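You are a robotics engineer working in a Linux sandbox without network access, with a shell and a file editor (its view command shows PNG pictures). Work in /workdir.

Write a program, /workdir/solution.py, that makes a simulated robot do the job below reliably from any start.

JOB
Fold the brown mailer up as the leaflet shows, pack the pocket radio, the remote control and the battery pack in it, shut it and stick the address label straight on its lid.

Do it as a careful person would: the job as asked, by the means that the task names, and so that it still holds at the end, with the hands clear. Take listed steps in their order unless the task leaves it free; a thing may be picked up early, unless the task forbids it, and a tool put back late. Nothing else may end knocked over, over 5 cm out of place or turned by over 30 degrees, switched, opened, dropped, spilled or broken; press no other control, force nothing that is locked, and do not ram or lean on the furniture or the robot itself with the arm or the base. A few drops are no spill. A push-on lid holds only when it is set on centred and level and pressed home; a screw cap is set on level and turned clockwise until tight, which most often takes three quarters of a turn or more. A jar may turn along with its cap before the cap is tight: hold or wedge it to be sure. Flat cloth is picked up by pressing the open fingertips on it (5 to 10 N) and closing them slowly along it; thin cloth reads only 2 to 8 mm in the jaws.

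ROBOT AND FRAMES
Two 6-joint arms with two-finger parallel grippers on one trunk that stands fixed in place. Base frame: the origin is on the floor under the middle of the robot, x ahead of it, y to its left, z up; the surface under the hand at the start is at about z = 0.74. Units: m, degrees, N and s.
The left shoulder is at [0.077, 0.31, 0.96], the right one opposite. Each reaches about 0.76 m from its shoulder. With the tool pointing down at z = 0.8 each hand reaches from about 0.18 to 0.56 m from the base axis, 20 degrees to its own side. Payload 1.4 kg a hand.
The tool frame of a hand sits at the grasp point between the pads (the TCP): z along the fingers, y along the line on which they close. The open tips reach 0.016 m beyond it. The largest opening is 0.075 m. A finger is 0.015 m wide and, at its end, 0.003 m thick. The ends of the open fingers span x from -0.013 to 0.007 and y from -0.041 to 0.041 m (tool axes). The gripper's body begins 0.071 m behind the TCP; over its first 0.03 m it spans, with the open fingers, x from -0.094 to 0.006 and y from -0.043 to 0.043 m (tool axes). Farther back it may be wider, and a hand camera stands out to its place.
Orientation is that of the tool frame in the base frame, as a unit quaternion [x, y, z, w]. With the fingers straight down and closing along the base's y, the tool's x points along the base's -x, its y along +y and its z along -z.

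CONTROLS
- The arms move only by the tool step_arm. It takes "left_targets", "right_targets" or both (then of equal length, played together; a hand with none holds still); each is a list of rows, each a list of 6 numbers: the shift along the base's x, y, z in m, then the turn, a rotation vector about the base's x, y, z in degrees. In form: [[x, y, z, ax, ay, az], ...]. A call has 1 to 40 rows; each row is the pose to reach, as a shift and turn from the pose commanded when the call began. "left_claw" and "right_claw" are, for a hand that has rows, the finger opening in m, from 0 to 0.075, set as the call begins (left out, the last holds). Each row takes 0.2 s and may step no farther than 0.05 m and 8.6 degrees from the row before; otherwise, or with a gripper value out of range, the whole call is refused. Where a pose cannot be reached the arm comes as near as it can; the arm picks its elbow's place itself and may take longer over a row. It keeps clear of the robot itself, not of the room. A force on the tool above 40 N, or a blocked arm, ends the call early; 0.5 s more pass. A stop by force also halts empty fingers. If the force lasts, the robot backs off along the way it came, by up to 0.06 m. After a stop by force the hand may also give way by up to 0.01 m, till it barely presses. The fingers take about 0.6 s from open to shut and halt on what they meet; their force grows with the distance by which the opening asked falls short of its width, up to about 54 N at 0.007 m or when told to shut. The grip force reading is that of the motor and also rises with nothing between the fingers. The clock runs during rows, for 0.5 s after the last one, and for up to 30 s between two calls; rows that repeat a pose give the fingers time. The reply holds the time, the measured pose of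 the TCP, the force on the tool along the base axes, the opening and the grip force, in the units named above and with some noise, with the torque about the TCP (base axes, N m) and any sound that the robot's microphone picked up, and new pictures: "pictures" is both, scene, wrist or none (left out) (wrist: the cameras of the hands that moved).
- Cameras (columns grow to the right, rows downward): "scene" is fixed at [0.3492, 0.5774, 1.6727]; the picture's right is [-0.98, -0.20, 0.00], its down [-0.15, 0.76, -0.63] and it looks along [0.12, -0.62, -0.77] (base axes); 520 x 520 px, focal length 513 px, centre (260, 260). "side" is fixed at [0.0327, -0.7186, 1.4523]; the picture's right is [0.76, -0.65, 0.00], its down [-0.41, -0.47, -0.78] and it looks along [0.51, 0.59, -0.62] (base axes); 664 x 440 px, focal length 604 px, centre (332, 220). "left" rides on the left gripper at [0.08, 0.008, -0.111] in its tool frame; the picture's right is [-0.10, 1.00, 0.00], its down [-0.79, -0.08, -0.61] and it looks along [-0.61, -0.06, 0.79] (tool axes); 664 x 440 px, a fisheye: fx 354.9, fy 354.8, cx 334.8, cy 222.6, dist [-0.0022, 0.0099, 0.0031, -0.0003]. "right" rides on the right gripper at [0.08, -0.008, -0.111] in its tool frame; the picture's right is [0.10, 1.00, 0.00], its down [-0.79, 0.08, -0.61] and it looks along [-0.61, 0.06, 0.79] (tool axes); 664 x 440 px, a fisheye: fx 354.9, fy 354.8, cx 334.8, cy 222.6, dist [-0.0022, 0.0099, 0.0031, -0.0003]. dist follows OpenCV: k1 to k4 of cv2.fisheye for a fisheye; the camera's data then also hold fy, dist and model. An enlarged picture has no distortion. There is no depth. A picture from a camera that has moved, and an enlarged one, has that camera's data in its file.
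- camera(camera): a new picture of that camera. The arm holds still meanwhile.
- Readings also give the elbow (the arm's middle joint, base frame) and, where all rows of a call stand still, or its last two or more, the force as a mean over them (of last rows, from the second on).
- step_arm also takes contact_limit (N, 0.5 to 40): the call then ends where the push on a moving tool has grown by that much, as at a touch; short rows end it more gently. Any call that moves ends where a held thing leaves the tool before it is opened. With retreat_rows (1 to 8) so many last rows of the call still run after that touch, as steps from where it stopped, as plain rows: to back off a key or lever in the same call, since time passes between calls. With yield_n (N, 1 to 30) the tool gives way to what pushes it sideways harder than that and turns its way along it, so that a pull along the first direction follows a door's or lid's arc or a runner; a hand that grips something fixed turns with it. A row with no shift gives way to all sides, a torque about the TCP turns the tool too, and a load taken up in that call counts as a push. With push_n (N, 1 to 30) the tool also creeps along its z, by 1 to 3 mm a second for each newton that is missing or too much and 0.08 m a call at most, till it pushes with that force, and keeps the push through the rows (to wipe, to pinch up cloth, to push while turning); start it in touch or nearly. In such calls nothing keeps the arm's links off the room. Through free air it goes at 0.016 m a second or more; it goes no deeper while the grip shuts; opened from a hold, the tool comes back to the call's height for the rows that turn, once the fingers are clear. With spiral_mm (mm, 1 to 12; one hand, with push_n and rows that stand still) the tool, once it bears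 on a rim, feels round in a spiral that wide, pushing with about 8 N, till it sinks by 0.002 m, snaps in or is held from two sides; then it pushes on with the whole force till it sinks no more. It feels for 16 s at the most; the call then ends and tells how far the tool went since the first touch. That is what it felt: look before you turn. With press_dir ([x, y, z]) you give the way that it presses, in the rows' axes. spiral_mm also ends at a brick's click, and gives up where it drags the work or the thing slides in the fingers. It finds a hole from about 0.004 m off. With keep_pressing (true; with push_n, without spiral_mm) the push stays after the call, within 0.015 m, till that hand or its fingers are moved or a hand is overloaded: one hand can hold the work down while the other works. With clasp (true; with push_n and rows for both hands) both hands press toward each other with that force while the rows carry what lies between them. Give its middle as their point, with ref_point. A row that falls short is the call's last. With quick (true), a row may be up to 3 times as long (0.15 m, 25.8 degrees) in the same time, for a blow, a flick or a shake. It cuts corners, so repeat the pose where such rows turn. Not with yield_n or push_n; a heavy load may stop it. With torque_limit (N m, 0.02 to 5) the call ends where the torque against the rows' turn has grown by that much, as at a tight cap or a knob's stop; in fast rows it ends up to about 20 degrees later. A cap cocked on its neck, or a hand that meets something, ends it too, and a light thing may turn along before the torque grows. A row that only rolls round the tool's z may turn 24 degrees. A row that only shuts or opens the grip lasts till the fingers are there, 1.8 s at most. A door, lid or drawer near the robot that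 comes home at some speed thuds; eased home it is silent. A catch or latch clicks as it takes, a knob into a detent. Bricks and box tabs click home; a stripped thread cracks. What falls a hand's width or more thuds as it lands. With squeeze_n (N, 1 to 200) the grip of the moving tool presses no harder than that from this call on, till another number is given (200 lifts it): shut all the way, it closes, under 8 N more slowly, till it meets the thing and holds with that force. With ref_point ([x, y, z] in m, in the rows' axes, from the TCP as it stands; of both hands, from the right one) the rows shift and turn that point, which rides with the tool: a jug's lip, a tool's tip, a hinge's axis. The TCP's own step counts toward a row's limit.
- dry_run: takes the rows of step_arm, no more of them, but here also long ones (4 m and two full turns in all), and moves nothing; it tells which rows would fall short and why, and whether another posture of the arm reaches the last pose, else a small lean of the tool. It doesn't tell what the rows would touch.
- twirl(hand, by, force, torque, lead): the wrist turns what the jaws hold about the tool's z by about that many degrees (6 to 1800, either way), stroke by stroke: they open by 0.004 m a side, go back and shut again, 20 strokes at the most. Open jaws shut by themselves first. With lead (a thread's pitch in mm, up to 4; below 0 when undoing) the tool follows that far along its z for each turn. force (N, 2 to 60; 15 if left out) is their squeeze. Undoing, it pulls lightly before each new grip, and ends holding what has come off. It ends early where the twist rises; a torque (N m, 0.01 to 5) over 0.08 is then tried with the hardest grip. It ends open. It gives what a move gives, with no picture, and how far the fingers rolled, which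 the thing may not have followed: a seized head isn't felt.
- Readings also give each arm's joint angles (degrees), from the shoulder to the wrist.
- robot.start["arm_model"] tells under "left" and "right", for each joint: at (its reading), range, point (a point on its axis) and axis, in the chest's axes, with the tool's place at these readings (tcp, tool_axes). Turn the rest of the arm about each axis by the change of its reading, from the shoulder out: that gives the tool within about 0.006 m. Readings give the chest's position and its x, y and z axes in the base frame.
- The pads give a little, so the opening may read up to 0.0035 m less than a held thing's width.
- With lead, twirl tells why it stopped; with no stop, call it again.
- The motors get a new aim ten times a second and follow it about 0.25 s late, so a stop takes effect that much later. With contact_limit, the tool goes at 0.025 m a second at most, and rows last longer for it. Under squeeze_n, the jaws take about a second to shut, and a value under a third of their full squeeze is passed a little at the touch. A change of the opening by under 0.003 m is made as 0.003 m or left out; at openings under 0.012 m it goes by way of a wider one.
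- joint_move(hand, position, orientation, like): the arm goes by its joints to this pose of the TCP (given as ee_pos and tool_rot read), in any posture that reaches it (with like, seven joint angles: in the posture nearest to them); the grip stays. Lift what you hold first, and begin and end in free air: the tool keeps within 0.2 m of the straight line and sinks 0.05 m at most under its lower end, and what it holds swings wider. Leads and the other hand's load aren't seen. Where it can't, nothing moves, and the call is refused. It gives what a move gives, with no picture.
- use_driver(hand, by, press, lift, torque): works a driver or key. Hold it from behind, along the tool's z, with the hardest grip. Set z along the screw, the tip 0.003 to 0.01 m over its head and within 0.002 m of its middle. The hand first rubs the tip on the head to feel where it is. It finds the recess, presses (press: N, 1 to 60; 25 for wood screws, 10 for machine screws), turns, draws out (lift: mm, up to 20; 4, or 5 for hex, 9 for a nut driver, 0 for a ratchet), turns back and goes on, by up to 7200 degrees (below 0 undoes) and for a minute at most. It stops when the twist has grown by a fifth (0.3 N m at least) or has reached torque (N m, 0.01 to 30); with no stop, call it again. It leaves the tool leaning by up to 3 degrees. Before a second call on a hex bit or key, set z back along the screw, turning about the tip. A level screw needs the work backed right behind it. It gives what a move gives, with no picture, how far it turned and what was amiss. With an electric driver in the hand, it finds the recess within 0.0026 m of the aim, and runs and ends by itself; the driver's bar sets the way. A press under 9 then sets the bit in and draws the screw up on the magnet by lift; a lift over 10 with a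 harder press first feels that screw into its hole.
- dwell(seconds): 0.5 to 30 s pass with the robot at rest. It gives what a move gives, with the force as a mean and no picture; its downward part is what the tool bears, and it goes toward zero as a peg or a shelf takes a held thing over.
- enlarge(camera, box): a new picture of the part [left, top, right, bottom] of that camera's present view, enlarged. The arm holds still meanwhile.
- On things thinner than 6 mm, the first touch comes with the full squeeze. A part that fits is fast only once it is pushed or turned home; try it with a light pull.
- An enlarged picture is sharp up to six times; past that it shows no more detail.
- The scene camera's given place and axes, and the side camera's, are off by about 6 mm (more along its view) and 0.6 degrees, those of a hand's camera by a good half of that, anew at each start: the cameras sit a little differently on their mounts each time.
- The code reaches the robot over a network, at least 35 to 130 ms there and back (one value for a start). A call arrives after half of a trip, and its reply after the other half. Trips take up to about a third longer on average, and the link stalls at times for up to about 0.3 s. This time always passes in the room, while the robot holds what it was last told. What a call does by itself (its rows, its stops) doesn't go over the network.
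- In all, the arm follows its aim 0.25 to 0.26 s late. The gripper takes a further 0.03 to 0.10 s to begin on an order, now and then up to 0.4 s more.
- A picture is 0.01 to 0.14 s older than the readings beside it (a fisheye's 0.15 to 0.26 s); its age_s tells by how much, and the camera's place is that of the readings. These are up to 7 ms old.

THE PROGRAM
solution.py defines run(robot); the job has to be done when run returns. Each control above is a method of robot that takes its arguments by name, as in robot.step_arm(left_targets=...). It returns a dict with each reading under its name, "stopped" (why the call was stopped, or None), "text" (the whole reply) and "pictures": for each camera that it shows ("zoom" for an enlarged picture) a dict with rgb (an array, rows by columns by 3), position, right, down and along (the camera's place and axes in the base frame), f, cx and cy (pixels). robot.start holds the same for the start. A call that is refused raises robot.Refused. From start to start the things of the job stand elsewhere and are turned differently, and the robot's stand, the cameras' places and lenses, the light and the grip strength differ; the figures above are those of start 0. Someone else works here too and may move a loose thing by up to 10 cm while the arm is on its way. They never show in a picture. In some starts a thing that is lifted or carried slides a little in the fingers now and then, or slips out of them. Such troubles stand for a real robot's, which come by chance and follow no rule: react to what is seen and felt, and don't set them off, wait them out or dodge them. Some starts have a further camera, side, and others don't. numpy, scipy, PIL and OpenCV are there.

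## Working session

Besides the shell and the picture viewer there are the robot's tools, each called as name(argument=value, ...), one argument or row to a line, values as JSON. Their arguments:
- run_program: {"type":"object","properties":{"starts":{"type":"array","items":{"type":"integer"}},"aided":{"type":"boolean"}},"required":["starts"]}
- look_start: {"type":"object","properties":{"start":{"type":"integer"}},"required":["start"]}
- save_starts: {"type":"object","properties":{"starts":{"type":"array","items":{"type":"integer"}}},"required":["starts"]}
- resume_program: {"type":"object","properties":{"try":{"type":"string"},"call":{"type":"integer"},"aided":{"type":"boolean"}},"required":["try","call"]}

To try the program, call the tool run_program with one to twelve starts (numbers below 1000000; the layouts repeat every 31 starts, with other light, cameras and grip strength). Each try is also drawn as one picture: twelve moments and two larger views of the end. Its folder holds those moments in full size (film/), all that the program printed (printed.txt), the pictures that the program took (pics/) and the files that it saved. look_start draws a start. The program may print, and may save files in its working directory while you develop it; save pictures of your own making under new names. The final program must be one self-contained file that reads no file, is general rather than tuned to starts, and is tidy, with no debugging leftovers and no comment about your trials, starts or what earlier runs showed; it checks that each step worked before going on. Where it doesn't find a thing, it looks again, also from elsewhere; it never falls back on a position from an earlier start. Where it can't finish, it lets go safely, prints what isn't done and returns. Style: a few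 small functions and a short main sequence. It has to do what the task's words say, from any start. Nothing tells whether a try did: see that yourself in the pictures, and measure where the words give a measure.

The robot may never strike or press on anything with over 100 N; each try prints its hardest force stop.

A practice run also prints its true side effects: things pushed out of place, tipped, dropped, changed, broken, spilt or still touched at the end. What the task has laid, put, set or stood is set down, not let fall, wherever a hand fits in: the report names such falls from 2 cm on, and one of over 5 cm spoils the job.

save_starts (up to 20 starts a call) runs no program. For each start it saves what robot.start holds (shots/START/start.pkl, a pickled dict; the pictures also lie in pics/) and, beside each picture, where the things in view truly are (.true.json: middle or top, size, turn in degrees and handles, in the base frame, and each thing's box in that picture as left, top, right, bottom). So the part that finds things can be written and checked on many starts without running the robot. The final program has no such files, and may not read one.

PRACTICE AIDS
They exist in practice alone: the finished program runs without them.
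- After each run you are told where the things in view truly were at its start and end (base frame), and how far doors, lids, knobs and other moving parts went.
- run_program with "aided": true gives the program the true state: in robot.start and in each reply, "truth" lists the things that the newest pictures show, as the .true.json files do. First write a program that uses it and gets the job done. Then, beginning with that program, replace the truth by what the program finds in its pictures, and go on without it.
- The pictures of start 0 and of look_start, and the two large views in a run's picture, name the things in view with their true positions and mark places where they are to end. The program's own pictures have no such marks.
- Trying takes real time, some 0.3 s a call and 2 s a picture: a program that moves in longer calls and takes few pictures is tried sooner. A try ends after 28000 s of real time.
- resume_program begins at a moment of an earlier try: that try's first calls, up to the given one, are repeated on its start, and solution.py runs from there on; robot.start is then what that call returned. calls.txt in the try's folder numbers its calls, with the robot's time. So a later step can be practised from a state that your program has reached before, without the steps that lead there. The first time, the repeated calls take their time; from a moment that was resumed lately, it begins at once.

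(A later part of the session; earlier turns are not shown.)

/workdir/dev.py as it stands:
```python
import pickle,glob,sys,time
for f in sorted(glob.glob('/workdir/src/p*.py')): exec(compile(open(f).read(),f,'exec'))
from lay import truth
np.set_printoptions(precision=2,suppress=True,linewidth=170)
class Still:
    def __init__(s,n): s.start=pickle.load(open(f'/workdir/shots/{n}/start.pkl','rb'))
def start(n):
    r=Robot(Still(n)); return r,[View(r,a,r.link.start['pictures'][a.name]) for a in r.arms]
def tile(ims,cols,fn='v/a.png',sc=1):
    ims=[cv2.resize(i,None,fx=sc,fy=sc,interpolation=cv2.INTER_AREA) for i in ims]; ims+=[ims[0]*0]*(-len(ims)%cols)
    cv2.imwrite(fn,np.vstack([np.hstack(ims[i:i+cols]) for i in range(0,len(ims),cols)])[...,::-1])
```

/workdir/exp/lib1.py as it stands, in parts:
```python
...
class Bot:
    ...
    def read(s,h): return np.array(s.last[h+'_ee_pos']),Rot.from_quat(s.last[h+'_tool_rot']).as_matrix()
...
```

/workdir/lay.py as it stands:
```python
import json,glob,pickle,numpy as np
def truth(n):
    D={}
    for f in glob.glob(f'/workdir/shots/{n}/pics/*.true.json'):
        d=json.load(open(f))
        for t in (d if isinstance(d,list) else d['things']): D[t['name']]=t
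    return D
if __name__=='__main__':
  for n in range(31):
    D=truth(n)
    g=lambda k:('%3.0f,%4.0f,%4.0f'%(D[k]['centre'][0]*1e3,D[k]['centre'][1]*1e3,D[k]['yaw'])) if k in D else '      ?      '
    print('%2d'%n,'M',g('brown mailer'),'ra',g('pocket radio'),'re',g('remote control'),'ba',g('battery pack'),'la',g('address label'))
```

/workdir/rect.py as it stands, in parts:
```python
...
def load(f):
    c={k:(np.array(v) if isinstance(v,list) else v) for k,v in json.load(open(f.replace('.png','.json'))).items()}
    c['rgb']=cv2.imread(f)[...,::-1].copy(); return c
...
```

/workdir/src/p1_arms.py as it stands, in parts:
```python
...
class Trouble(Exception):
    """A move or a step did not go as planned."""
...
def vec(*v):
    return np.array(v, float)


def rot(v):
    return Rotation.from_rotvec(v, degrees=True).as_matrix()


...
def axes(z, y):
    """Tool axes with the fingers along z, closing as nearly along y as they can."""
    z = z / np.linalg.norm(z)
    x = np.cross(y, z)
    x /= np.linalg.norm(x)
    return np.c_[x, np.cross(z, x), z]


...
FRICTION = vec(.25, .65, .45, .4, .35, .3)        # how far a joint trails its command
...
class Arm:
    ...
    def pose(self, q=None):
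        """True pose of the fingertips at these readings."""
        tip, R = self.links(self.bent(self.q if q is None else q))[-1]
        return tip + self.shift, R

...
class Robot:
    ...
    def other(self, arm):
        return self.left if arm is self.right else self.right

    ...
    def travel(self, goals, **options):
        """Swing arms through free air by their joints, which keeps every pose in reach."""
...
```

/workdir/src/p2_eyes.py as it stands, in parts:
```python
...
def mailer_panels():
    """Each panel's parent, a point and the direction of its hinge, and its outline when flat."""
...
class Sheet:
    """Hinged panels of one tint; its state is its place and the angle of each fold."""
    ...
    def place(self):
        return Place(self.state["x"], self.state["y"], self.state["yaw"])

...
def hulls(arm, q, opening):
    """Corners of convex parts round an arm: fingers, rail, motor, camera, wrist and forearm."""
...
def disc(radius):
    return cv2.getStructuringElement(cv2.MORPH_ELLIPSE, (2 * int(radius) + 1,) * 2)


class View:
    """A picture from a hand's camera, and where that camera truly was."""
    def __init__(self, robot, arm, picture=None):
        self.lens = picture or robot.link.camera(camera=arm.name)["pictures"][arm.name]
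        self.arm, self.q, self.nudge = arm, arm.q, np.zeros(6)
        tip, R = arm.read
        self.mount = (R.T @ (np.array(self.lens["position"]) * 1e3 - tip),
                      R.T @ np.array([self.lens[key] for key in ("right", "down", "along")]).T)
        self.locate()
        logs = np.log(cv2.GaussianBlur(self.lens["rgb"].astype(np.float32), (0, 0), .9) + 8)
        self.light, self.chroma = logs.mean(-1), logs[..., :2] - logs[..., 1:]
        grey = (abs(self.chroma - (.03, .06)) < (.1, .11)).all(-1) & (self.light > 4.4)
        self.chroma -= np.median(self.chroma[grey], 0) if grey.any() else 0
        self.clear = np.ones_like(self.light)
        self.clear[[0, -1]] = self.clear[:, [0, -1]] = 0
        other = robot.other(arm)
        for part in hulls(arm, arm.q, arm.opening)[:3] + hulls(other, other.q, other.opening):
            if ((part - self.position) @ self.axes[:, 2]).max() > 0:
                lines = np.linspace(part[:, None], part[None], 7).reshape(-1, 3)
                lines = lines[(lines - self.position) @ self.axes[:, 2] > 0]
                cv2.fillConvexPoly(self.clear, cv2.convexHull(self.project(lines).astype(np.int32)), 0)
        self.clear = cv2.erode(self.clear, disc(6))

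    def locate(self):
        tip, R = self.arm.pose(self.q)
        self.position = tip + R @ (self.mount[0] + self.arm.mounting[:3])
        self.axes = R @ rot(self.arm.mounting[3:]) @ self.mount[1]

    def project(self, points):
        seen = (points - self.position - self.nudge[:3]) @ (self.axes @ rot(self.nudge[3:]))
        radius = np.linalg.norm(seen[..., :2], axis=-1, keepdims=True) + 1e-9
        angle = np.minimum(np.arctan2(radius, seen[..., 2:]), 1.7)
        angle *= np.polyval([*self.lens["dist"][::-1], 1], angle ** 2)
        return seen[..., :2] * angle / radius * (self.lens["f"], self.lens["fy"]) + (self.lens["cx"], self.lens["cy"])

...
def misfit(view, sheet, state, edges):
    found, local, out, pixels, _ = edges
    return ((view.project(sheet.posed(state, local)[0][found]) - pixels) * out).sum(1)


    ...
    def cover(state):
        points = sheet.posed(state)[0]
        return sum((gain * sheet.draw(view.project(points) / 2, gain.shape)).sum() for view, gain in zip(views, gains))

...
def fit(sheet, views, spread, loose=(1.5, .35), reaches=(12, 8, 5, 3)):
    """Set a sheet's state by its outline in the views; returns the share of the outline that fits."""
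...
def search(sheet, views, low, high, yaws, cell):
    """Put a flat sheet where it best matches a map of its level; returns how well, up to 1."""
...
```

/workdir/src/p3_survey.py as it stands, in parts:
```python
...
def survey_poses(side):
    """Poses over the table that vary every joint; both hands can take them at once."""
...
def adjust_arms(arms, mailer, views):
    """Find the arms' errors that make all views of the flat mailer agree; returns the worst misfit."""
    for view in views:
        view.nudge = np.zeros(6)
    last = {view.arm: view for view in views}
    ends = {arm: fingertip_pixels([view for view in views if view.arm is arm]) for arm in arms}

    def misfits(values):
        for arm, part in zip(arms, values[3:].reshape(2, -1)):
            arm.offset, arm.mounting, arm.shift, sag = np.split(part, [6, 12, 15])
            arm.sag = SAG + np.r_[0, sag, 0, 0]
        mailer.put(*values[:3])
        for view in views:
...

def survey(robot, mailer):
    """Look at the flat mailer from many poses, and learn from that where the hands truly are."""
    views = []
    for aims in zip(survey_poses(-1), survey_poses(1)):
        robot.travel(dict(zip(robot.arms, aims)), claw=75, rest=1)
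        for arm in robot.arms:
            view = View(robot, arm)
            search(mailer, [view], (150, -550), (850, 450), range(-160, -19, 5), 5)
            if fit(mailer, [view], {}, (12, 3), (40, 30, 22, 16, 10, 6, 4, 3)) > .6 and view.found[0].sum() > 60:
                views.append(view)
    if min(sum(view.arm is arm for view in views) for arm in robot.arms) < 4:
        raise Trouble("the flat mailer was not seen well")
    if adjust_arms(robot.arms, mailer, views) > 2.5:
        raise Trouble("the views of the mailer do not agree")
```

run_program(
  starts=[0,19,20,4],
  aided=true,
)

```text
start 0: the program ran to its end; ended at 22 s after 21 calls; force stops 0; side effects: none; picture: runs/107_start0/film.png
truly, at the start (base frame, m): brown mailer middle [0.453, -0.14, 0.741], turned -129.0 degrees; pocket radio middle [0.407, 0.209, 0.748], turned -94.0 degrees; brown mailer inside top [0.456, -0.143, 0.743], turned -129.0 degrees; remote control middle [0.486, 0.251, 0.748], turned -89.0 degrees; battery pack middle [0.594, 0.232, 0.748], turned -75.0 degrees; address label middle [0.534, -0.466, 0.815], turned -98.0 degrees; brown mailer right front ear middle [0.311, -0.179, 0.741], turned to -0.0 degrees (shut 90.0, open 0.0); brown mailer right outer wall middle [0.37, -0.244, 0.741], turned to -0.0 degrees (shut 90.0, open 0.0); brown mailer right wall top middle [0.346, -0.273, 0.741], turned to -0.0 degrees (shut 90.0, open 0.0); brown mailer front wall middle [0.384, -0.085, 0.741], turned to 0.0 degrees (shut 90.0, open 0.0); brown mailer right inner wall middle [0.323, -0.301, 0.741], turned to 0.0 degrees (shut 90.0, open 0.0); brown mailer right back ear middle [0.446, -0.287, 0.741], turned to 0.0 degrees (shut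 90.0, open 0.0); brown mailer back wall middle [0.521, -0.195, 0.741], turned to -0.0 degrees (shut 90.0, open 0.0); brown mailer left front ear middle [0.459, 0.007, 0.741], turned to -0.0 degrees (shut 90.0, open 0.0); brown mailer left outer wall middle [0.535, -0.037, 0.741], turned to -0.0 degrees (shut 90.0, open 0.0); brown mailer right lid wing middle [0.518, -0.337, 0.741], turned to 0.0 degrees (shut 90.0, open 0.0)
truly, at the end (base frame, m): brown mailer middle [0.453, -0.14, 0.741], turned -129.0 degrees; pocket radio middle [0.407, 0.209, 0.748], turned -94.0 degrees; brown mailer inside top [0.456, -0.143, 0.743], turned -129.0 degrees; remote control middle [0.486, 0.251, 0.748], turned -89.0 degrees; battery pack middle [0.594, 0.232, 0.748], turned -75.0 degrees; address label middle [0.534, -0.466, 0.815], turned -98.0 degrees; brown mailer right front ear middle [0.311, -0.179, 0.741], turned to -0.0 degrees (shut 90.0, open 0.0); brown mailer right outer wall middle [0.37, -0.244, 0.741], turned to -0.0 degrees (shut 90.0, open 0.0); brown mailer right wall top middle [0.346, -0.273, 0.741], turned to -0.0 degrees (shut 90.0, open 0.0); brown mailer front wall middle [0.384, -0.085, 0.741], turned to 0.0 degrees (shut 90.0, open 0.0); brown mailer right inner wall middle [0.323, -0.301, 0.741], turned to 0.0 degrees (shut 90.0, open 0.0); brown mailer left front ear middle [0.459, 0.007, 0.741], turned to -0.0 degrees (shut 90.0, open 0.0); brown mailer right back ear middle [0.446, -0.287, 0.741], turned to 0.0 degrees (shut 90.0, open 0.0); brown mailer back wall middle [0.521, -0.195, 0.741], turned to -0.0 degrees (shut 90.0, open 0.0); brown mailer left outer wall middle [0.535, -0.037, 0.741], turned to -0.0 degrees (shut 90.0, open 0.0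); brown mailer right lid wing middle [0.518, -0.337, 0.741], turned to 0.0 degrees (shut 90.0, open 0.0)
truly, parts that move: brown mailer right front ear turns from 90 (shut) to 0 (open) degrees: -0 at the start, -0 to -0 on the way, -0 at the end; brown mailer right outer wall turns from 90 (shut) to 0 (open) degrees: -0 at the start, -0 to -0 on the way, -0 at the end; brown mailer right wall top turns from 90 (shut) to 0 (open) degrees: -0 at the start, -0 to -0 on the way, -0 at the end; brown mailer front wall turns from 90 (shut) to 0 (open) degrees: 0 at the start, 0 to 0 on the way, 0 at the end; brown mailer right inner wall turns from 90 (shut) to 0 (open) degrees: 0 at the start, 0 to 0 on the way, 0 at the end; brown mailer right back ear turns from 90 (shut) to 0 (open) degrees: 0 at the start, 0 to 0 on the way, 0 at the end; brown mailer back wall turns from 90 (shut) to 0 (open) degrees: -0 at the start, -0 to -0 on the way, -0 at the end; brown mailer left front ear turns from 90 (shut) to 0 (open) degrees: -0 at the start, -0 to -0 on the way, -0 at the end
l 0.95 276 [-24.3  48.5   3.5  -2.6  -4.4   0. ] [ 435. -100. -130.] [-0.3 -0.3  0.3 -0.1 -0.1  0.2]
r 0.97 201 [21.1 10.8  5.3  3.9 -1.8 -1.3] [ 470. -125. -130.] [ 0.   0.2 -0.1  0.1 -0.2 -0.1]
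l 0.25 82 [-33.3  13.4 -18.4  -3.7  -2.6  -1. ] [ 455. -130.  -25.] [-0.   0.1 -0.6  0.6 -0.2 -0.4]
r 0.25 61 [  3.6 -44.3 -26.9   0.7   9.   -0.2] [ 495. -135.  -30.] [-0.1  0.1 -0.1  0.  -0.3  0.2]
l 0.97 272 [-0.6 40.5  2.  -3.5 -0.3  4.4] [ 450. -105. -130.] [-0.1 -0.1  0.2 -0.4  0.1  0.2]
r 0.98 129 [ 4.4 66.6  5.  -0.4 -6.4  7.2] [ 465.  -65. -140.] [-0.1 -0.1  0.2 -0.4 -0.1 -0.2]
l 0.98 200 [-23.9  63.5   0.8  -3.8  -0.3   3.4] [ 430.  -80. -130.] [-0.3 -0.2 -0.1  0.7  0.2  0. ]
r 0.21 57 [ 0.2 -5.9  3.6 -2.7  0.1  2. ] [ 480.  -30. -145.] [ 0.  -0.1  0.1 -0.2  0.   0. ]
l 0.97 192 [-4.8 70.7  2.1 -4.3  1.3  1.9] [ 450.  -75. -130.] [ 0.   0.3 -0.  -0.2  0.2  0.2]
r 0.24 86 [ -4.  -51.2  -8.7  -5.4  -0.6  -1.4] [ 485.  -35. -120.] [-0.   0.1  0.3 -0.7 -0.  -0. ]
l 0.99 199 [-58.7  26.5   5.3  -3.2  -0.1  -2.6] [ 420. -100. -125.] [-0.   0.3 -0.1 -0.2  0.  -0.2]
r 0.24 87 [-31.9   6.3   7.4  -0.3  -5.6   7. ] [570. -40. -50.] [-0.1  0.1 -0.2 -0.  -0.  -0.1]
l 0.99 207 [-12.   43.    1.7  -2.9  -4.5   0.5] [ 445. -105. -130.] [-0.   0.4 -0.4  0.1  0.1 -0.2]
r 0.97 134 [ 7.4  8.7  9.6  2.2 -2.  -1.7] [ 460. -130. -130.] [ 0.2  0.1 -0.3  0.2  0.1  0.2]
the flat mailer was not seen well
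[0. 0. 0. 0. 0. 0.] [0. 0. 0. 0. 0. 0.] [0. 0. 0.] [0.  0.9 0.  2.6 0.  0. ]
[0. 0. 0. 0. 0. 0.] [0. 0. 0. 0. 0. 0.] [0. 0. 0.] [0.  0.9 0.  2.6 0.  0. ]
[ 460. -130. -130.] 23.269136905670166 2.811290676

start 19: the program ran to its end; ended at 22 s after 21 calls; force stops 0; side effects: none; picture: runs/107_start19/film.png
truly, at the start (base frame, m): brown mailer middle [0.333, 0.057, 0.741], turned -61.0 degrees; pocket radio middle [0.277, 0.386, 0.748], turned -74.0 degrees; brown mailer inside top [0.337, 0.059, 0.743], turned -61.0 degrees; remote control middle [0.372, 0.427, 0.748], turned -88.0 degrees; battery pack middle [0.49, 0.335, 0.748], turned -67.0 degrees; address label middle [0.385, -0.313, 0.815], turned -82.0 degrees; brown mailer front wall middle [0.257, 0.015, 0.741], turned to 0.0 degrees (shut 90.0, open 0.0); brown mailer right front ear middle [0.316, -0.089, 0.741], turned to -0.0 degrees (shut 90.0, open 0.0); brown mailer right outer wall middle [0.398, -0.058, 0.741], turned to -0.0 degrees (shut 90.0, open 0.0); brown mailer right wall top middle [0.417, -0.091, 0.741], turned to 0.0 degrees (shut 90.0, open 0.0); brown mailer left front ear middle [0.2, 0.119, 0.741], turned to -0.0 degrees (shut 90.0, open 0.0); brown mailer left inner wall middle [0.232, 0.238, 0.741], turned to 0.0 degrees (shut 90.0, open 0.0); brown mailer left wall top middle [0.25, 0.206, 0.741], turned to 0.0 degrees (shut 90.0, open 0.0); brown mailer right inner wall middle [0.435, -0.123, 0.741], turned to 0.0 degrees (shut 90.0, open 0.0); brown mailer left back ear middle [0.351, 0.204, 0.741], turned to 0.0 degrees (shut 90.0, open 0.0); brown mailer left outer wall middle [0.269, 0.173, 0.741], turned to -0.0 degrees (shut 90.0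, open 0.0)
truly, at the end (base frame, m): brown mailer middle [0.333, 0.057, 0.741], turned -61.0 degrees; pocket radio middle [0.277, 0.386, 0.748], turned -74.0 degrees; brown mailer inside top [0.337, 0.059, 0.743], turned -61.0 degrees; remote control middle [0.372, 0.427, 0.748], turned -88.0 degrees; battery pack middle [0.49, 0.335, 0.748], turned -67.0 degrees; address label middle [0.385, -0.313, 0.815], turned -82.0 degrees; brown mailer back wall middle [0.41, 0.101, 0.741], turned to -0.0 degrees (shut 90.0, open 0.0); brown mailer right inner wall middle [0.435, -0.123, 0.741], turned to 0.0 degrees (shut 90.0, open 0.0); brown mailer right front ear middle [0.316, -0.089, 0.741], turned to -0.0 degrees (shut 90.0, open 0.0); label feeder middle [0.422, -0.309, 0.777], turned -82.0 degrees; brown mailer right wall top middle [0.417, -0.091, 0.741], turned to 0.0 degrees (shut 90.0, open 0.0); brown mailer left back ear middle [0.351, 0.204, 0.741], turned to 0.0 degrees (shut 90.0, open 0.0); brown mailer left outer wall middle [0.269, 0.173, 0.741], turned to -0.0 degrees (shut 90.0, open 0.0); brown mailer front wall middle [0.257, 0.015, 0.741], turned to 0.0 degrees (shut 90.0, open 0.0); brown mailer right outer wall middle [0.398, -0.058, 0.741], turned to -0.0 degrees (shut 90.0, open 0.0); brown mailer lid middle [0.486, 0.143, 0.741], turned to -0.0 degrees (shut 90.0, open 0.0)
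truly, parts that move: brown mailer front wall turns from 90 (shut) to 0 (open) degrees: 0 at the start, 0 to 0 on the way, 0 at the end; brown mailer right front ear turns from 90 (shut) to 0 (open) degrees: -0 at the start, -0 to -0 on the way, -0 at the end; brown mailer right outer wall turns from 90 (shut) to 0 (open) degrees: -0 at the start, -0 to -0 on the way, -0 at the end; brown mailer right wall top turns from 90 (shut) to 0 (open) degrees: 0 at the start, 0 to 0 on the way, 0 at the end; brown mailer left front ear turns from 90 (shut) to 0 (open) degrees: -0 at the start, -0 to -0 on the way, -0 at the end; brown mailer left inner wall turns from 90 (shut) to 0 (open) degrees: 0 at the start, 0 to 0 on the way, 0 at the end; brown mailer left wall top turns from 90 (shut) to 0 (open) degrees: 0 at the start, 0 to 0 on the way, 0 at the end; brown mailer right inner wall turns from 90 (shut) to 0 (open) degrees: 0 at the start, 0 to 0 on the way, 0 at the end
l 0.99 209 [-4.  -0.   1.7 -0.5  0.4 -0.5] [330.  55. -60.] [-0.  -0.2 -0.2  0.1  0.  -0. ]
r 1.00 194 [10.2 -7.8  6.8  1.3  0.7 -0. ] [345.  55. -60.] [ 0.3  0.1  0.1 -0.1 -0.1  0.1]
l 0.92 87 [-2.5 -7.8  3.7 -0.7  0.3  0. ] [330.  50. -60.] [ 0.  -0.  -0.3  0.  -0.5 -0.1]
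r 0.95 172 [  4.1 -17.3   6.2   1.3   0.6   0.9] [335.  45. -60.] [ 0.1 -0.3 -0.3  0.1 -0.1  0.2]
l 0.92 172 [-0.3  4.8 -0.7 -1.2  0.4 -0.3] [330.  60. -60.] [-0.   0.2 -0.3  0.2  0.1 -0.2]
r 0.95 237 [ 11.7 -16.    3.3  -0.6   0.8   0.6] [335.  50. -60.] [-0.1  0.2 -0.3  0.  -0.  -0.2]
l 0.94 124 [-2.3  1.6 -2.  -0.9  0.2 -0.4] [330.  55. -60.] [ 0.  -0.1 -0.1  0.1  0.2  0.1]
r 0.96 234 [11.8 -7.6  4.  -0.   1.4  1. ] [335.  60. -60.] [ 0.   0.  -0.1  0.2 -0.   0.2]
l 0.98 120 [  5.7 -10.6  -1.7   0.   -0.3  -0.3] [335.  45. -60.] [-0.1 -0.   0.1 -0.1 -0.2  0. ]
r 0.96 177 [17.9 -6.2 -0.6 -0.3  1.9  0.4] [340.  60. -60.] [-0.2  0.3  0.  -0.2 -0.1 -0.2]
l 0.98 185 [ 1.6 -3.2 -1.1 -0.1  0.5  0.4] [335.  55. -60.] [-0.   0.2 -0.3 -0.2 -0.  -0.1]
r 0.95 183 [ 8.3 34.9 -0.3 -1.1 -8.1  2.4] [385.  75. -70.] [ 0.2  0.3 -0.1 -0.3  0.3 -0. ]
l 0.99 153 [-2.8  4.2  2.2 -0.5 -0.  -0.7] [330.  60. -60.] [ 0.   0.  -0.1 -0.  -0.1 -0.1]
r 0.98 245 [  9.8 -16.8  10.3   1.1   0.9  -0. ] [340.  45. -60.] [ 0.   0.2 -0.3  0.   0.1 -0.2]
worst 1.0491472081419335
[ 0.5 -0.3  0.4  0.4 -0.5 -0.1] [ 0.6 -1.4  0.7 -0.2 -0.3  0.2] [-0.2  1.3 -1.9] [0.  0.1 0.  2.8 0.  0. ]
[-1.1 -1.   1.3  1.  -1.1 -0.7] [ 3.9 -0.1 -2.5  0.   0.4  0.1] [ 0.3 -1.4 -0.9] [0.  0.5 0.1 2.6 0.  0. ]
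[325.3  53.6 -61.4] 23.60358715057373 3.788237855

start 20: the program ran to its end; ended at 20 s after 21 calls; force stops 0; side effects: none; picture: runs/107_start20/film.png
truly, at the start (base frame, m): brown mailer middle [0.478, 0.022, 0.741], turned -96.0 degrees; pocket radio middle [0.449, 0.329, 0.748], turned -86.0 degrees; brown mailer inside top [0.482, 0.022, 0.743], turned -96.0 degrees; remote control middle [0.535, 0.375, 0.748], turned -94.0 degrees; battery pack middle [0.599, 0.262, 0.748], turned -115.0 degrees; address label middle [0.592, -0.301, 0.815], turned -103.0 degrees; brown mailer right front ear middle [0.379, -0.087, 0.741], turned to -0.0 degrees (shut 90.0, open 0.0); brown mailer left front ear middle [0.405, 0.15, 0.741], turned to -0.0 degrees (shut 90.0, open 0.0); brown mailer right outer wall middle [0.464, -0.11, 0.741], turned to -0.0 degrees (shut 90.0, open 0.0); brown mailer right wall top middle [0.46, -0.147, 0.741], turned to 0.0 degrees (shut 90.0, open 0.0); brown mailer left inner wall middle [0.501, 0.227, 0.741], turned to 0.0 degrees (shut 90.0, open 0.0); brown mailer front wall middle [0.391, 0.031, 0.741], turned to 0.0 degrees (shut 90.0, open 0.0); brown mailer left wall top middle [0.497, 0.191, 0.741], turned to 0.0 degrees (shut 90.0, open 0.0); brown mailer right inner wall middle [0.456, -0.183, 0.741], turned to 0.0 degrees (shut 90.0, open 0.0); brown mailer left outer wall middle [0.493, 0.154, 0.741], turned to -0.0 degrees (shut 90.0, open 0.0); brown mailer right back ear middle [0.551, -0.106, 0.741], turned to 0.0 degrees (shut 90.0, open 0.0)
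truly, at the end (base frame, m): brown mailer middle [0.478, 0.022, 0.741], turned -96.0 degrees; pocket radio middle [0.449, 0.329, 0.748], turned -86.0 degrees; brown mailer inside top [0.482, 0.022, 0.743], turned -96.0 degrees; remote control middle [0.535, 0.375, 0.748], turned -94.0 degrees; battery pack middle [0.599, 0.262, 0.748], turned -115.0 degrees; address label middle [0.592, -0.301, 0.815], turned -103.0 degrees; brown mailer front wall middle [0.391, 0.031, 0.741], turned to 0.0 degrees (shut 90.0, open 0.0); brown mailer left front ear middle [0.405, 0.15, 0.741], turned to -0.0 degrees (shut 90.0, open 0.0); brown mailer right front ear middle [0.379, -0.087, 0.741], turned to -0.0 degrees (shut 90.0, open 0.0); brown mailer right inner wall middle [0.456, -0.183, 0.741], turned to 0.0 degrees (shut 90.0, open 0.0); brown mailer right wall top middle [0.46, -0.147, 0.741], turned to 0.0 degrees (shut 90.0, open 0.0); brown mailer right outer wall middle [0.464, -0.11, 0.741], turned to -0.0 degrees (shut 90.0, open 0.0); brown mailer left outer wall middle [0.493, 0.154, 0.741], turned to -0.0 degrees (shut 90.0, open 0.0); brown mailer left wall top middle [0.497, 0.191, 0.741], turned to 0.0 degrees (shut 90.0, open 0.0); brown mailer left inner wall middle [0.501, 0.227, 0.741], turned to 0.0 degrees (shut 90.0, open 0.0); brown mailer right back ear middle [0.551, -0.106, 0.741], turned to 0.0 degrees (shut 90.0, open 0.0)
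truly, parts that move: brown mailer right front ear turns from 90 (shut) to 0 (open) degrees: -0 at the start, -0 to -0 on the way, -0 at the end; brown mailer left front ear turns from 90 (shut) to 0 (open) degrees: -0 at the start, -0 to -0 on the way, -0 at the end; brown mailer right outer wall turns from 90 (shut) to 0 (open) degrees: -0 at the start, -0 to -0 on the way, -0 at the end; brown mailer right wall top turns from 90 (shut) to 0 (open) degrees: 0 at the start, 0 to 0 on the way, 0 at the end; brown mailer left inner wall turns from 90 (shut) to 0 (open) degrees: 0 at the start, 0 to 0 on the way, 0 at the end; brown mailer front wall turns from 90 (shut) to 0 (open) degrees: 0 at the start, 0 to 0 on the way, 0 at the end; brown mailer left wall top turns from 90 (shut) to 0 (open) degrees: 0 at the start, 0 to 0 on the way, 0 at the end; brown mailer right inner wall turns from 90 (shut) to 0 (open) degrees: 0 at the start, 0 to 0 on the way, 0 at the end
l 0.99 208 [-25.4   2.   -2.   -3.3   0.4  -1. ] [465.  30. -95.] [-0.3  0.1 -0.1 -0.  -0.1 -0.3]
r 0.98 228 [10.  -7.3 11.2  1.4  0.5 -1.3] [485.  20. -95.] [ 0.  -0.   0.  -0.2 -0.   0.2]
l 0.99 205 [-19.5  -3.9  -0.1  -2.8  -0.9   0.9] [470.  25. -95.] [ 0.  -0.3  0.2 -0.3 -0.1 -0.1]
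r 0.94 223 [  7.5 -13.8   9.6   1.7   0.5  -0.4] [480.  15. -95.] [-0.1 -0.2 -0.2  0.1 -0.  -0. ]
l 0.94 158 [-50.2   0.    8.   -0.5   6.6   0.3] [445.  25. -90.] [-0.1  0.2 -0.3  0.1  0.  -0.1]
r 0.97 242 [  6.2 -11.2  10.7   0.8   1.5   0. ] [475.  20. -95.] [ 0.   0.  -0.  -0.1  0.1 -0.1]
l 0.97 98 [ 4.2  6.9  0.8  0.3 -5.3  7.2] [ 460.   10. -105.] [-0.3  0.1 -0.4  0.8 -0.   0. ]
r 0.95 166 [10.5 -1.9  9.7  1.5  1.5 -0.4] [480.  30. -95.] [ 0.1 -0.2  0.1  0.1  0.2 -0.1]
l 0.98 172 [ 1.8 36.1  3.8 -3.3  0.6  2.9] [ 475.   50. -100.] [-0.1  0.3 -0.1 -0.2 -0.1 -0.3]
r 0.96 239 [-3.9 10.9  5.2  3.4 -1.   2.3] [ 495.   30. -100.] [-0.2  0.3 -0.2  0.1 -0.2 -0. ]
l 0.99 232 [-20.9  31.4   0.2  -1.6  -4.3  -0.1] [ 460.   40. -100.] [ 0.1  0.   0.1 -0.1  0.2  0.1]
r 0.97 271 [12.3 -8.3  5.8  1.4  1.  -1.1] [490.  20. -95.] [-0.1  0.2 -0.3  0.2 -0.  -0.1]
l 0.98 132 [-17.5   2.8   0.4  -2.7   0.1  -1.2] [470.  30. -95.] [ 0.1 -0.  -0.1 -0.2 -0.  -0. ]
r 0.97 175 [ 1.2 -4.3 11.6  0.4  0.2 -1.7] [475.  20. -95.] [ 0.1 -0.  -0.  -0.1  0.   0.1]
worst 0.8917518118416194
[ 1.8 -1.5  1.3 -2.8  0.7  0.4] [ 2.5  1.3  0.2 -0.   0.2 -0.1] [-0.6  0.8  0.2] [0.  0.7 0.1 2.6 0.  0. ]
[-1.3 -0.9  1.   0.8  0.2 -0.1] [ 2.4  2.  -4.7 -0.2  0.5 -0.2] [ 0.6 -0.8  0.9] [0.  0.3 0.2 2.9 0.  0. ]
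[476.3  12.6 -97.6] 23.082765102386475 3.78379809

start 4: the program ran to its end; ended at 22 s after 21 calls; force stops 0; side effects: none; picture: runs/107_start4/film.png
truly, at the start (base frame, m): brown mailer middle [0.308, -0.177, 0.741], turned -99.0 degrees; pocket radio middle [0.282, 0.183, 0.748], turned -70.0 degrees; brown mailer inside top [0.312, -0.178, 0.743], turned -99.0 degrees; remote control middle [0.381, 0.214, 0.748], turned -89.0 degrees; battery pack middle [0.452, 0.145, 0.748], turned -79.0 degrees; address label middle [0.397, -0.51, 0.815], turned -84.0 degrees; brown mailer left inner wall middle [0.342, 0.027, 0.741], turned to 0.0 degrees (shut 90.0, open 0.0); brown mailer back wall middle [0.395, -0.191, 0.741], turned to -0.0 degrees (shut 90.0, open 0.0); brown mailer left wall top middle [0.336, -0.009, 0.741], turned to 0.0 degrees (shut 90.0, open 0.0); brown mailer left front ear middle [0.242, -0.046, 0.741], turned to -0.0 degrees (shut 90.0, open 0.0); brown mailer left outer wall middle [0.33, -0.046, 0.741], turned to -0.0 degrees (shut 90.0, open 0.0); brown mailer right back ear middle [0.374, -0.308, 0.741], turned to 0.0 degrees (shut 90.0, open 0.0); brown mailer right outer wall middle [0.287, -0.308, 0.741], turned to -0.0 degrees (shut 90.0, open 0.0); brown mailer front wall middle [0.222, -0.163, 0.741], turned to 0.0 degrees (shut 90.0, open 0.0); brown mailer lid middle [0.481, -0.205, 0.741], turned to -0.0 degrees (shut 90.0, open 0.0); brown mailer right wall top middle [0.281, -0.345, 0.741], turned to 0.0 degrees (shut 90.0, open 0.0)
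truly, at the end (base frame, m): brown mailer middle [0.308, -0.177, 0.741], turned -99.0 degrees; pocket radio middle [0.282, 0.183, 0.748], turned -70.0 degrees; brown mailer inside top [0.312, -0.178, 0.743], turned -99.0 degrees; remote control middle [0.381, 0.214, 0.748], turned -89.0 degrees; battery pack middle [0.452, 0.145, 0.748], turned -79.0 degrees; address label middle [0.397, -0.51, 0.815], turned -84.0 degrees; brown mailer back wall middle [0.395, -0.191, 0.741], turned to -0.0 degrees (shut 90.0, open 0.0); brown mailer left inner wall middle [0.342, 0.027, 0.741], turned to 0.0 degrees (shut 90.0, open 0.0); brown mailer left wall top middle [0.336, -0.009, 0.741], turned to 0.0 degrees (shut 90.0, open 0.0); brown mailer left back ear middle [0.413, -0.074, 0.741], turned to 0.0 degrees (shut 90.0, open 0.0); brown mailer lid middle [0.481, -0.205, 0.741], turned to -0.0 degrees (shut 90.0, open 0.0); brown mailer right back ear middle [0.374, -0.308, 0.741], turned to 0.0 degrees (shut 90.0, open 0.0); brown mailer front wall middle [0.222, -0.163, 0.741], turned to 0.0 degrees (shut 90.0, open 0.0); brown mailer left outer wall middle [0.33, -0.046, 0.741], turned to -0.0 degrees (shut 90.0, open 0.0); brown mailer right outer wall middle [0.287, -0.308, 0.741], turned to -0.0 degrees (shut 90.0, open 0.0); brown mailer left lid wing middle [0.498, -0.095, 0.741], turned to 0.0 degrees (shut 90.0, open 0.0)
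truly, parts that move: brown mailer left inner wall turns from 90 (shut) to 0 (open) degrees: 0 at the start, 0 to 0 on the way, 0 at the end; brown mailer back wall turns from 90 (shut) to 0 (open) degrees: -0 at the start, -0 to -0 on the way, -0 at the end; brown mailer left wall top turns from 90 (shut) to 0 (open) degrees: 0 at the start, 0 to 0 on the way, 0 at the end; brown mailer left front ear turns from 90 (shut) to 0 (open) degrees: -0 at the start, -0 to -0 on the way, -0 at the end; brown mailer left outer wall turns from 90 (shut) to 0 (open) degrees: -0 at the start, -0 to -0 on the way, -0 at the end; brown mailer right back ear turns from 90 (shut) to 0 (open) degrees: 0 at the start, 0 to 0 on the way, 0 at the end; brown mailer right outer wall turns from 90 (shut) to 0 (open) degrees: -0 at the start, -0 to -0 on the way, -0 at the end; brown mailer front wall turns from 90 (shut) to 0 (open) degrees: 0 at the start, 0 to 0 on the way, 0 at the end
l 0.97 194 [ -4.4 -80.2 -10.8  -1.2   4.4  -1.7] [ 320. -255.  -95.] [ 0.2 -0.1  0.1  0.1 -0.2 -0. ]
r 0.99 202 [-4.7 -4.6 -1.  -1.   1.5 -2.2] [ 305. -175. -100.] [-0.2  0.3 -0.1 -0.1 -0.1 -0.2]
l 0.32 99 [ -9.4  42.7 -32.5  -1.6  -6.    1.3] [ 410. -215. -130.] [ 0.1  0.2 -0.6  0.7 -0.2 -0.1]
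r 0.34 54 [-30.9 -21.9  22.4  -3.    3.8   1.8] [ 360. -190.  -85.] [ 0.2 -0.1  0.  -0.2  0.1  0.4]
l 0.95 231 [ 19.9 -12.7   7.5   3.9  -4.    1.1] [ 295. -175. -105.] [ 0.1  0.1 -0.3  0.   0.3 -0.2]
r 0.87 175 [-41.   17.3   3.6  -1.9  -8.7  -0. ] [ 280. -135. -110.] [ 0.   0.1  0.1 -0.5  0.1  0.1]
l 0.86 119 [ 0.1 -6.9  6.3  3.6  0.6 -0.1] [ 305. -185. -100.] [ 0.3 -0.5 -0.1  0.5  0.2  0.3]
r 0.84 142 [-12.3  -3.8  -0.1  -1.2  -2.3   0.3] [ 290. -180. -105.] [-0.   0.1  0.2 -0.2 -0.2  0.3]
l 0.28 64 [-22.8  68.9 -69.8  -2.4   8.7   3.4] [ 440. -230. -105.] [ 0.   0.4 -0.4  0.1  0.2  0.2]
r 0.90 98 [-8.4  7.1  2.1  1.5 -1.7  0.3] [ 295. -165. -105.] [-0.   0.6 -0.4 -0.2 -0.   0.1]
l 0.36 104 [ -7.9  44.4 -30.8  -4.   -4.8  -0.3] [ 395. -195. -125.] [-0.3  0.2 -0.1 -0.1 -0.5  0.1]
r 0.97 176 [-5.2 22.3 -1.1 -2.3 -3.1 -1.2] [ 305. -155. -105.] [-0.3  0.4 -0.2 -0.3 -0.4 -0. ]
l 0.92 167 [ -3.1 -16.   -0.1  -0.4   2.4   2.1] [ 300. -190. -100.] [ 0.1  0.5 -0.6  0.2  0.   0.2]
r 0.98 169 [-3.8 -5.   0.7 -1.4  1.6 -2. ] [ 305. -175. -100.] [ 0.1  0.1 -0.  -0.3  0.1 -0.1]
worst 0.8290306898302727
[-0.2 -1.4  2.5  0.2  2.9  1.4] [-0.9 -0.7  0.1  0.2  0.   0.2] [ 0.2 -1.2 -1.5] [0.  0.3 0.1 2.9 0.  0. ]
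[ 0.9 -1.1  0.8 -0.7 -0.5 -3.1] [-0.7 -2.3  0.4  0.4 -0.  -0. ] [-0.2  1.2 -0.4] [0.  0.5 0.1 2.7 0.  0. ]
[ 304.3 -171.2  -98.4] 23.23683786392212 3.482297275
```

```bash
cd /workdir && python3 - <<'E'
s=open('src/p2_eyes.py').read()
a=s.index('        self.clear = np.ones_like(self.light)'); b=s.index('    def locate(self):')
s=s[:a]+'''        self.in_way = (arm, arm.q, arm.opening, 3), (other, other.q, other.opening, None)
        self.locate()
        self.hide_arms()

    def hide_arms(self):
        """Mark the pixels that the robot's own parts may cover."""
        self.clear = np.pad(np.ones_like(self.light)[1:-1, 1:-1], 1)
        for arm, q, opening, count in self.in_way:
            for part in hulls(arm, q, opening)[:count]:
                points = np.linspace(part[:, None], part[None], 7).reshape(-1, 3)
                points = points[(points - self.position) @ self.axes[:, 2] > 0]
                if len(points):
                    cv2.fillConvexPoly(self.clear, cv2.convexHull(self.project(points).astype(np.int32)), 0)
        self.clear = cv2.erode(self.clear, disc(6))

'''+s[b:]
s=s.replace('''        self.locate()
        logs =''','''        logs =''').replace('''        tip, R = arm.read
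        self.mount =''','''        (tip, R), other = arm.read, robot.other(arm)
        self.mount =''').replace('''        self.arm, self.q, self.nudge = arm, arm.q, np.zeros(6)''','''        self.arm, self.q = arm, arm.q''')
s=s.replace('''        self.axes = R @ rot(self.arm.mounting[3:]) @ self.mount[1]
''','''        self.axes, self.nudge = R @ rot(self.arm.mounting[3:]) @ self.mount[1], np.zeros(6)
''')
open('src/p2_eyes.py','w').write(s)
s=open('src/p3_survey.py').read()
s=s.replace('''    for view in views:
        view.nudge = np.zeros(6)
''','')
a=s.index('def survey(')
s=s[:a]+'''def calibrate(robot, mailer, views):
    """Match each view with the flat mailer, first roughly and then by the arms' improved model."""
    for least in (2, 4, 5):
        good = []
        for view in views:
            view.locate()
            view.hide_arms()
            if least == 2:
                search(mailer, [view], (150, -550), (850, 450), range(-160, -19, 5), 5)
            if fit(mailer, [view], {}, (12, 3), (40, 30, 22, 16, 10, 6, 4, 3)) > .7 and view.found[0].sum() > 50:
                good.append(view)
        if min(sum(view.arm is arm for view in good) for arm in robot.arms) < least:
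            raise Trouble("the flat mailer was not seen well")
        worst = adjust_arms(robot.arms, mailer, good)
    if worst > 2.5:
        raise Trouble("the views of the mailer do not agree")


def survey(robot, mailer):
    """Look at the flat mailer from many poses, and learn from that where the hands truly are."""
    views = []
    for aims in zip(survey_poses(-1), survey_poses(1)):
        robot.travel(dict(zip(robot.arms, aims)), claw=75, rest=1)
        views += [View(robot, arm) for arm in robot.arms]
    calibrate(robot, mailer, views)
'''
open('src/p3_survey.py','w').write(s)
E
cat >> dev.py <<'E'
def saved(run,n):
    r,_=start(n); K=pickle.load(open(f'runs/{run}_start{n}/views.pkl','rb')); V=[]
    for k in K[:14]:
        a=getattr(r,k['arm']); a.q,a.read,a.opening=k['q'],k['read'],75; r.other(a).q=k['other']; v=View(r,a,k['lens']); v.k=k; V.append(v)
    return r,V,Sheet('brown',mailer_panels(),1.35,2.7)
E
cat > t.py <<'E'
from dev import *
import dev
for n in (0,19,20,4):
    r,V,m=saved(107,n); calibrate(r,m,V); T=truth(n)['brown mailer']
    print(n,m.place.pose-[T['centre'][0]*1e3,T['centre'][1]*1e3,T['yaw']],np.array([np.median(abs(misfit(v,m,m.state,v.found))) for v in V]))
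    for a in r.arms: print('   ',a.offset,a.mounting,a.shift,a.sag[1:4])
    # per view: where the picture puts the fingertips against where the model does
    E=[]
    for v in V:
        v.locate(); fit(m,[v],{},(5,1),(6,4,3)); tip,R=v.arm.pose(v.q); A=v.axes@rot(v.nudge[3:])@v.axes.T
        E.append(v.position+v.nudge[:3]+A@(tip-v.position)-tip)
    print('   tip rms',np.sqrt((np.array(E)**2).mean(0)),abs(np.array(E)).max(0))
E
python3 t.py
```

```text
0 [-15.34 -26.92  -3.32] [0.62 0.8  0.28 0.37 0.59 0.47 0.39 0.82 0.57 0.79 0.36 0.54 0.5  0.49]
    [ 2.79 -0.53 -0.07 -3.23 -2.46 -1.34] [ 3.82 -1.84 -2.13 -0.17 -0.2   0.09] [-1.04  1.16  0.03] [0.61 0.25 3.12]
    [-3.31 -0.31  0.46  5.02  1.31 -1.94] [ 1.19 -2.75 -2.19 -0.02  0.17  0.15] [ 1.04 -1.16 -3.03] [0.39 0.13 2.67]
   tip rms [0.92 0.87 1.06] [1.67 1.78 1.97]
19 [-7.77 -3.2  -0.33] [1.05 0.39 0.63 0.43 0.69 0.63 0.63 0.48 0.43 0.39 0.86 0.46 0.43 0.54]
    [ 0.5  -0.28  0.45  0.37 -0.5  -0.13] [ 0.58 -1.44  0.77 -0.21 -0.29  0.19] [-0.27  1.4  -1.89] [0.1  0.06 2.75]
    [-1.08 -1.    1.28  1.03 -1.14 -0.58] [ 3.93 -0.27 -2.38  0.01  0.44  0.07] [ 0.27 -1.4  -0.77] [0.44 0.09 2.66]
   tip rms [1.27 1.29 1.45] [2.61 2.53 2.56]
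20 [-1.78 -9.71 -1.64] [0.67 0.95 0.61 0.21 0.62 0.68 0.44 0.61 0.44 0.36 0.58 0.81 0.43 0.54]
    [ 1.78 -1.59  1.34 -2.82  0.7   0.46] [ 2.52  1.27  0.35 -0.03  0.14 -0.09] [-0.52  0.77 -0.  ] [0.69 0.15 2.65]
    [-1.29 -0.94  1.03  0.79  0.24 -0.1 ] [ 2.3   2.06 -4.8  -0.19  0.47 -0.17] [ 0.52 -0.77  0.79] [0.28 0.22 2.9 ]
   tip rms [1.   0.95 1.14] [2.05 2.15 2.28]
4 [-4.25  3.16  0.4 ] [0.9  0.72 0.82 1.03 0.63 0.6  0.88 0.83 0.41 0.68 0.54 0.68 0.69 0.79]
    [ 0.16 -0.55  1.08  0.87  2.8   1.51] [-1.31 -0.86  1.    0.18  0.13  0.32] [ 0.09 -0.08 -1.55] [0.17 0.26 2.52]
    [ 0.7  -1.43  1.38 -1.02 -0.5  -3.06] [-0.89 -2.4   0.68  0.41  0.02 -0.09] [-0.09  0.08  1.05] [0.61 0.2  2.77]
   tip rms [0.89 0.95 0.74] [1.86 1.86 1.78]
```

```bash
cd /workdir && cat > t.py <<'E'
from dev import *
for n in (0,19,20,4,14):
    r,V=start(n); s=r.link.start; print(s['chest position'],s['chest axes'],r.left.q-np.delete(s['left_joint angles'],2), r.right.q-np.delete(s['right_joint angles'],2))
# friction
for n in (0,19,20,4):
    K=pickle.load(open(f'runs/107_start{n}/views.pkl','rb'))
    for a in('left','right'):
        D=np.array([k['qc']-k['q'] for k in K[:14] if k['arm']==a]); L=np.array([k['lead'] for k in K[:14] if k['arm']==a])/FRICTION
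        f=np.array([np.linalg.lstsq(np.c_[L[:,j],L[:,j]*0+1],D[:,j],rcond=None)[0] for j in range(6)])
        print(n,a[0],'fric',f[:,0],'bias',f[:,1],'res',(D-L*f[:,0]-f[:,1]).std(0))
K=pickle.load(open(f'runs/107_start0/views.pkl','rb'))
for k in K[0:14:2]: print(k['q'].round(),k['qc']-k['q'],k['lead'])
E
python3 t.py
```

```text
[0.0002, 0.0001, 0.9601] [[1.0, 0.0, 0.0], [0.0, 1.0, 0.0], [0.0, 0.0, 1.0]] [ 0.01  0.2  -0.12  0.03  0.01  0.06] [ 0.01  0.04 -0.04 -0.01  0.09  0.03]
[0.0, -0.0001, 0.9599] [[1.0, 0.0004, 0.0], [-0.0004, 1.0, 0.0], [0.0, 0.0, 1.0]] [ 0.01  0.05  0.01 -0.01 -0.03  0.01] [-0.11  0.08 -0.01 -0.08  0.   -0.15]
[0.0, -0.0001, 0.9602] [[1.0, 0.0, 0.0], [0.0, 1.0, 0.0], [0.0, 0.0, 1.0]] [-0.1   0.08  0.   -0.06  0.01 -0.1 ] [-0.01  0.03 -0.01 -0.03  0.02 -0.03]
[0.0001, 0.0, 0.96] [[1.0, 0.0, 0.0], [0.0, 1.0, 0.0], [0.0, 0.0, 1.0]] [-0.11  0.15 -0.13  0.08 -0.05 -0.14] [-0.05  0.18 -0.09  0.01 -0.03  0.05]
[-0.0001, 0.0001, 0.9601] [[1.0, 0.0, 0.0], [0.0, 1.0, 0.0], [0.0, 0.0, 1.0]] [ 0.07  0.18 -0.11  0.04  0.    0.09] [ 0.02  0.16 -0.14  0.04  0.05 -0.01]
0 l fric [0.18 0.59 0.32 0.19 0.47 0.22] bias [-0.1   0.05 -0.09  0.02  0.07 -0.02] res [0.1  0.25 0.28 0.33 0.1  0.22]
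0 r fric [0.23 0.63 0.53 0.46 0.38 0.27] bias [-0.01  0.06 -0.02 -0.13 -0.06  0.  ] res [0.09 0.1  0.21 0.3  0.11 0.14]
19 l fric [0.22 0.63 0.48 0.41 0.43 0.33] bias [-0.02  0.01 -0.18  0.   -0.07 -0.06] res [0.03 0.13 0.12 0.13 0.19 0.07]
19 r fric [0.13 0.58 0.56 0.35 0.29 0.37] bias [ 0.05  0.1  -0.18 -0.04 -0.    0.02] res [0.11 0.17 0.11 0.17 0.13 0.16]
20 l fric [0.12 0.57 0.52 0.32 0.33 0.33] bias [-0.06  0.05 -0.15 -0.01 -0.01 -0.1 ] res [0.09 0.14 0.19 0.34 0.11 0.14]
20 r fric [0.24 0.57 0.46 0.4  0.38 0.24] bias [-0.   -0.   -0.09  0.02  0.02 -0.04] res [0.1  0.16 0.15 0.13 0.11 0.08]
4 l fric [0.32 0.79 0.57 0.25 0.57 0.32] bias [ 0.08  0.14 -0.36  0.17  0.    0.07] res [0.16 0.28 0.23 0.23 0.14 0.16]
4 r fric [0.26 0.49 0.41 0.29 0.37 0.33] bias [-0.02  0.2  -0.04 -0.26 -0.07  0.09] res [0.16 0.15 0.18 0.06 0.17 0.21]
[29. 14. 97. 57. 79. 30.] [-0.02  0.31 -0.15 -0.47 -0.46  0.53] [ 0.25  0.65 -0.45 -0.4  -0.35  0.3 ]
[ 15.  22. 117.  10.  47.  32.] [-0.29  0.75 -0.19  0.19 -0.56 -0.08] [-0.25  0.65  0.45 -0.4  -0.35  0.3 ]
[ 22.  42.  70.  65.  56. -64.] [ 0.15  0.51 -0.22  0.02  0.49 -0.1 ] [ 0.25  0.65 -0.45  0.4   0.35 -0.3 ]
[ 38.  21. 101.  55.  72. -50.] [-0.08 -0.86  0.32  0.27  0.56  0.31] [ 0.25 -0.65  0.45 -0.4   0.35  0.3 ]
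[ 45.   6. 131.   4. 104. -55.] [ 0.26 -0.36  0.45 -0.65  0.58 -0.08] [ 0.25 -0.65  0.45 -0.4   0.35 -0.3 ]
[ 36.   1. 135.   4.  96.  40.] [-0.3  -0.39  0.37  0.01 -0.33  0.05] [-0.25 -0.65  0.45  0.23 -0.35  0.3 ]
[27. 36. 78. 72. 77. 26.] [-0.25  1.01 -0.86  0.47 -0.23 -0.53] [-0.25  0.65 -0.45  0.4  -0.35 -0.3 ]
```

```bash
cd /workdir && cat > t.py <<'E'
from dev import *
import dev
s0=dev.solve
for n in (0,20,19):
    r,V,m=saved(107,n); dev.solve=s0; calibrate(r,m,V); T=truth(n)['brown mailer']; t=vec(T['centre'][0]*1e3,T['centre'][1]*1e3,T['yaw'])
    def solve(res,val,mean,sp,sc):
        sp=sp.copy(); mean=mean.copy(); sp[:3]=.4,.4,.3; mean[:3]=t; x=s0(res,val,mean,sp,sc); dev.cost=(.25*sc**2*np.log1p((res(x)/sc)**2)).sum(),(((x-mean)/sp)**2).sum(); return x
    def solve1(res,val,mean,sp,sc):
        x=s0(res,val,mean,sp,sc); dev.cost=(.25*sc**2*np.log1p((res(x)/sc)**2)).sum(),(((x-mean)/sp)**2).sum(); return x
    for f in (solve1,solve):
        dev.solve=f; adjust_arms(r.arms,m,V)
        print(n,m.place.pose-t,np.mean([np.median(abs(misfit(v,m,m.state,v.found))) for v in V]).round(2),np.round(dev.cost))
        for a in r.arms: print('   ',a.offset,a.mounting,a.shift,a.sag[1:4])
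E
python3 t.py
```

```text
0 [-15.34 -26.92  -3.32] 0.54 [53. 22.]
    [ 2.79 -0.53 -0.07 -3.23 -2.46 -1.34] [ 3.82 -1.84 -2.13 -0.17 -0.2   0.09] [-1.04  1.16  0.03] [0.61 0.25 3.12]
    [-3.31 -0.31  0.46  5.02  1.31 -1.94] [ 1.19 -2.75 -2.19 -0.02  0.17  0.15] [ 1.04 -1.16 -3.03] [0.39 0.13 2.67]
0 [-0.12 -0.1  -0.27] 0.6 [57. 57.]
    [-0.21 -1.22  0.5  -3.29 -2.45 -1.33] [ 4.1  -1.72 -2.32 -0.16 -0.27  0.1 ] [-7.68  6.1  -0.52] [0.94 0.22 2.97]
    [-0.21  0.53 -0.48  5.25  1.27 -1.8 ] [ 0.78 -2.9  -1.72 -0.05  0.29  0.08] [20.09  3.76 -3.87] [-0.12  0.11  2.88]
20 [-1.78 -9.69 -1.64] 0.57 [69. 19.]
    [ 1.77 -1.6   1.34 -2.82  0.7   0.45] [ 2.52  1.25  0.33 -0.03  0.14 -0.1 ] [-0.52  0.76 -0.02] [0.69 0.15 2.65]
    [-1.29 -0.94  1.03  0.78  0.23 -0.1 ] [ 2.3   2.07 -4.8  -0.19  0.47 -0.17] [ 0.52 -0.76  0.8 ] [0.28 0.22 2.9 ]
20 [-0.03 -0.   -0.33] 0.59 [70. 25.]
    [ 0.52 -1.87  1.59 -2.87  0.67  0.49] [ 2.58  1.17  0.3  -0.05  0.13 -0.1 ] [-4.07  0.95 -0.12] [0.81 0.14 2.59]
    [-0.01 -0.44  0.54  0.88  0.28 -0.1 ] [ 2.47  1.99 -4.51 -0.21  0.48 -0.17] [ 7.54 -0.64  1.03] [0.02 0.27 3.07]
19 [-7.77 -3.2  -0.33] 0.58 [61. 14.]
    [ 0.5  -0.28  0.45  0.37 -0.5  -0.14] [ 0.59 -1.42  0.78 -0.21 -0.29  0.19] [-0.27  1.4  -1.89] [0.1  0.06 2.75]
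    [-1.08 -1.    1.28  1.03 -1.14 -0.58] [ 3.93 -0.27 -2.38  0.01  0.44  0.07] [ 0.27 -1.4  -0.77] [0.44 0.09 2.66]
19 [-0.13 -0.03 -0.06] 0.58 [61. 21.]
    [ 0.16 -0.08  0.25  0.45 -0.43 -0.18] [ 0.51 -1.35  0.83 -0.18 -0.27  0.19] [ 5.07  2.92 -1.99] [-0.04  0.06  2.78]
    [-0.85 -0.6   0.9   1.11 -1.15 -0.58] [ 3.79 -0.21 -2.27  0.01  0.48  0.07] [ 7.8   0.25 -0.81] [0.19 0.1  2.74]
```

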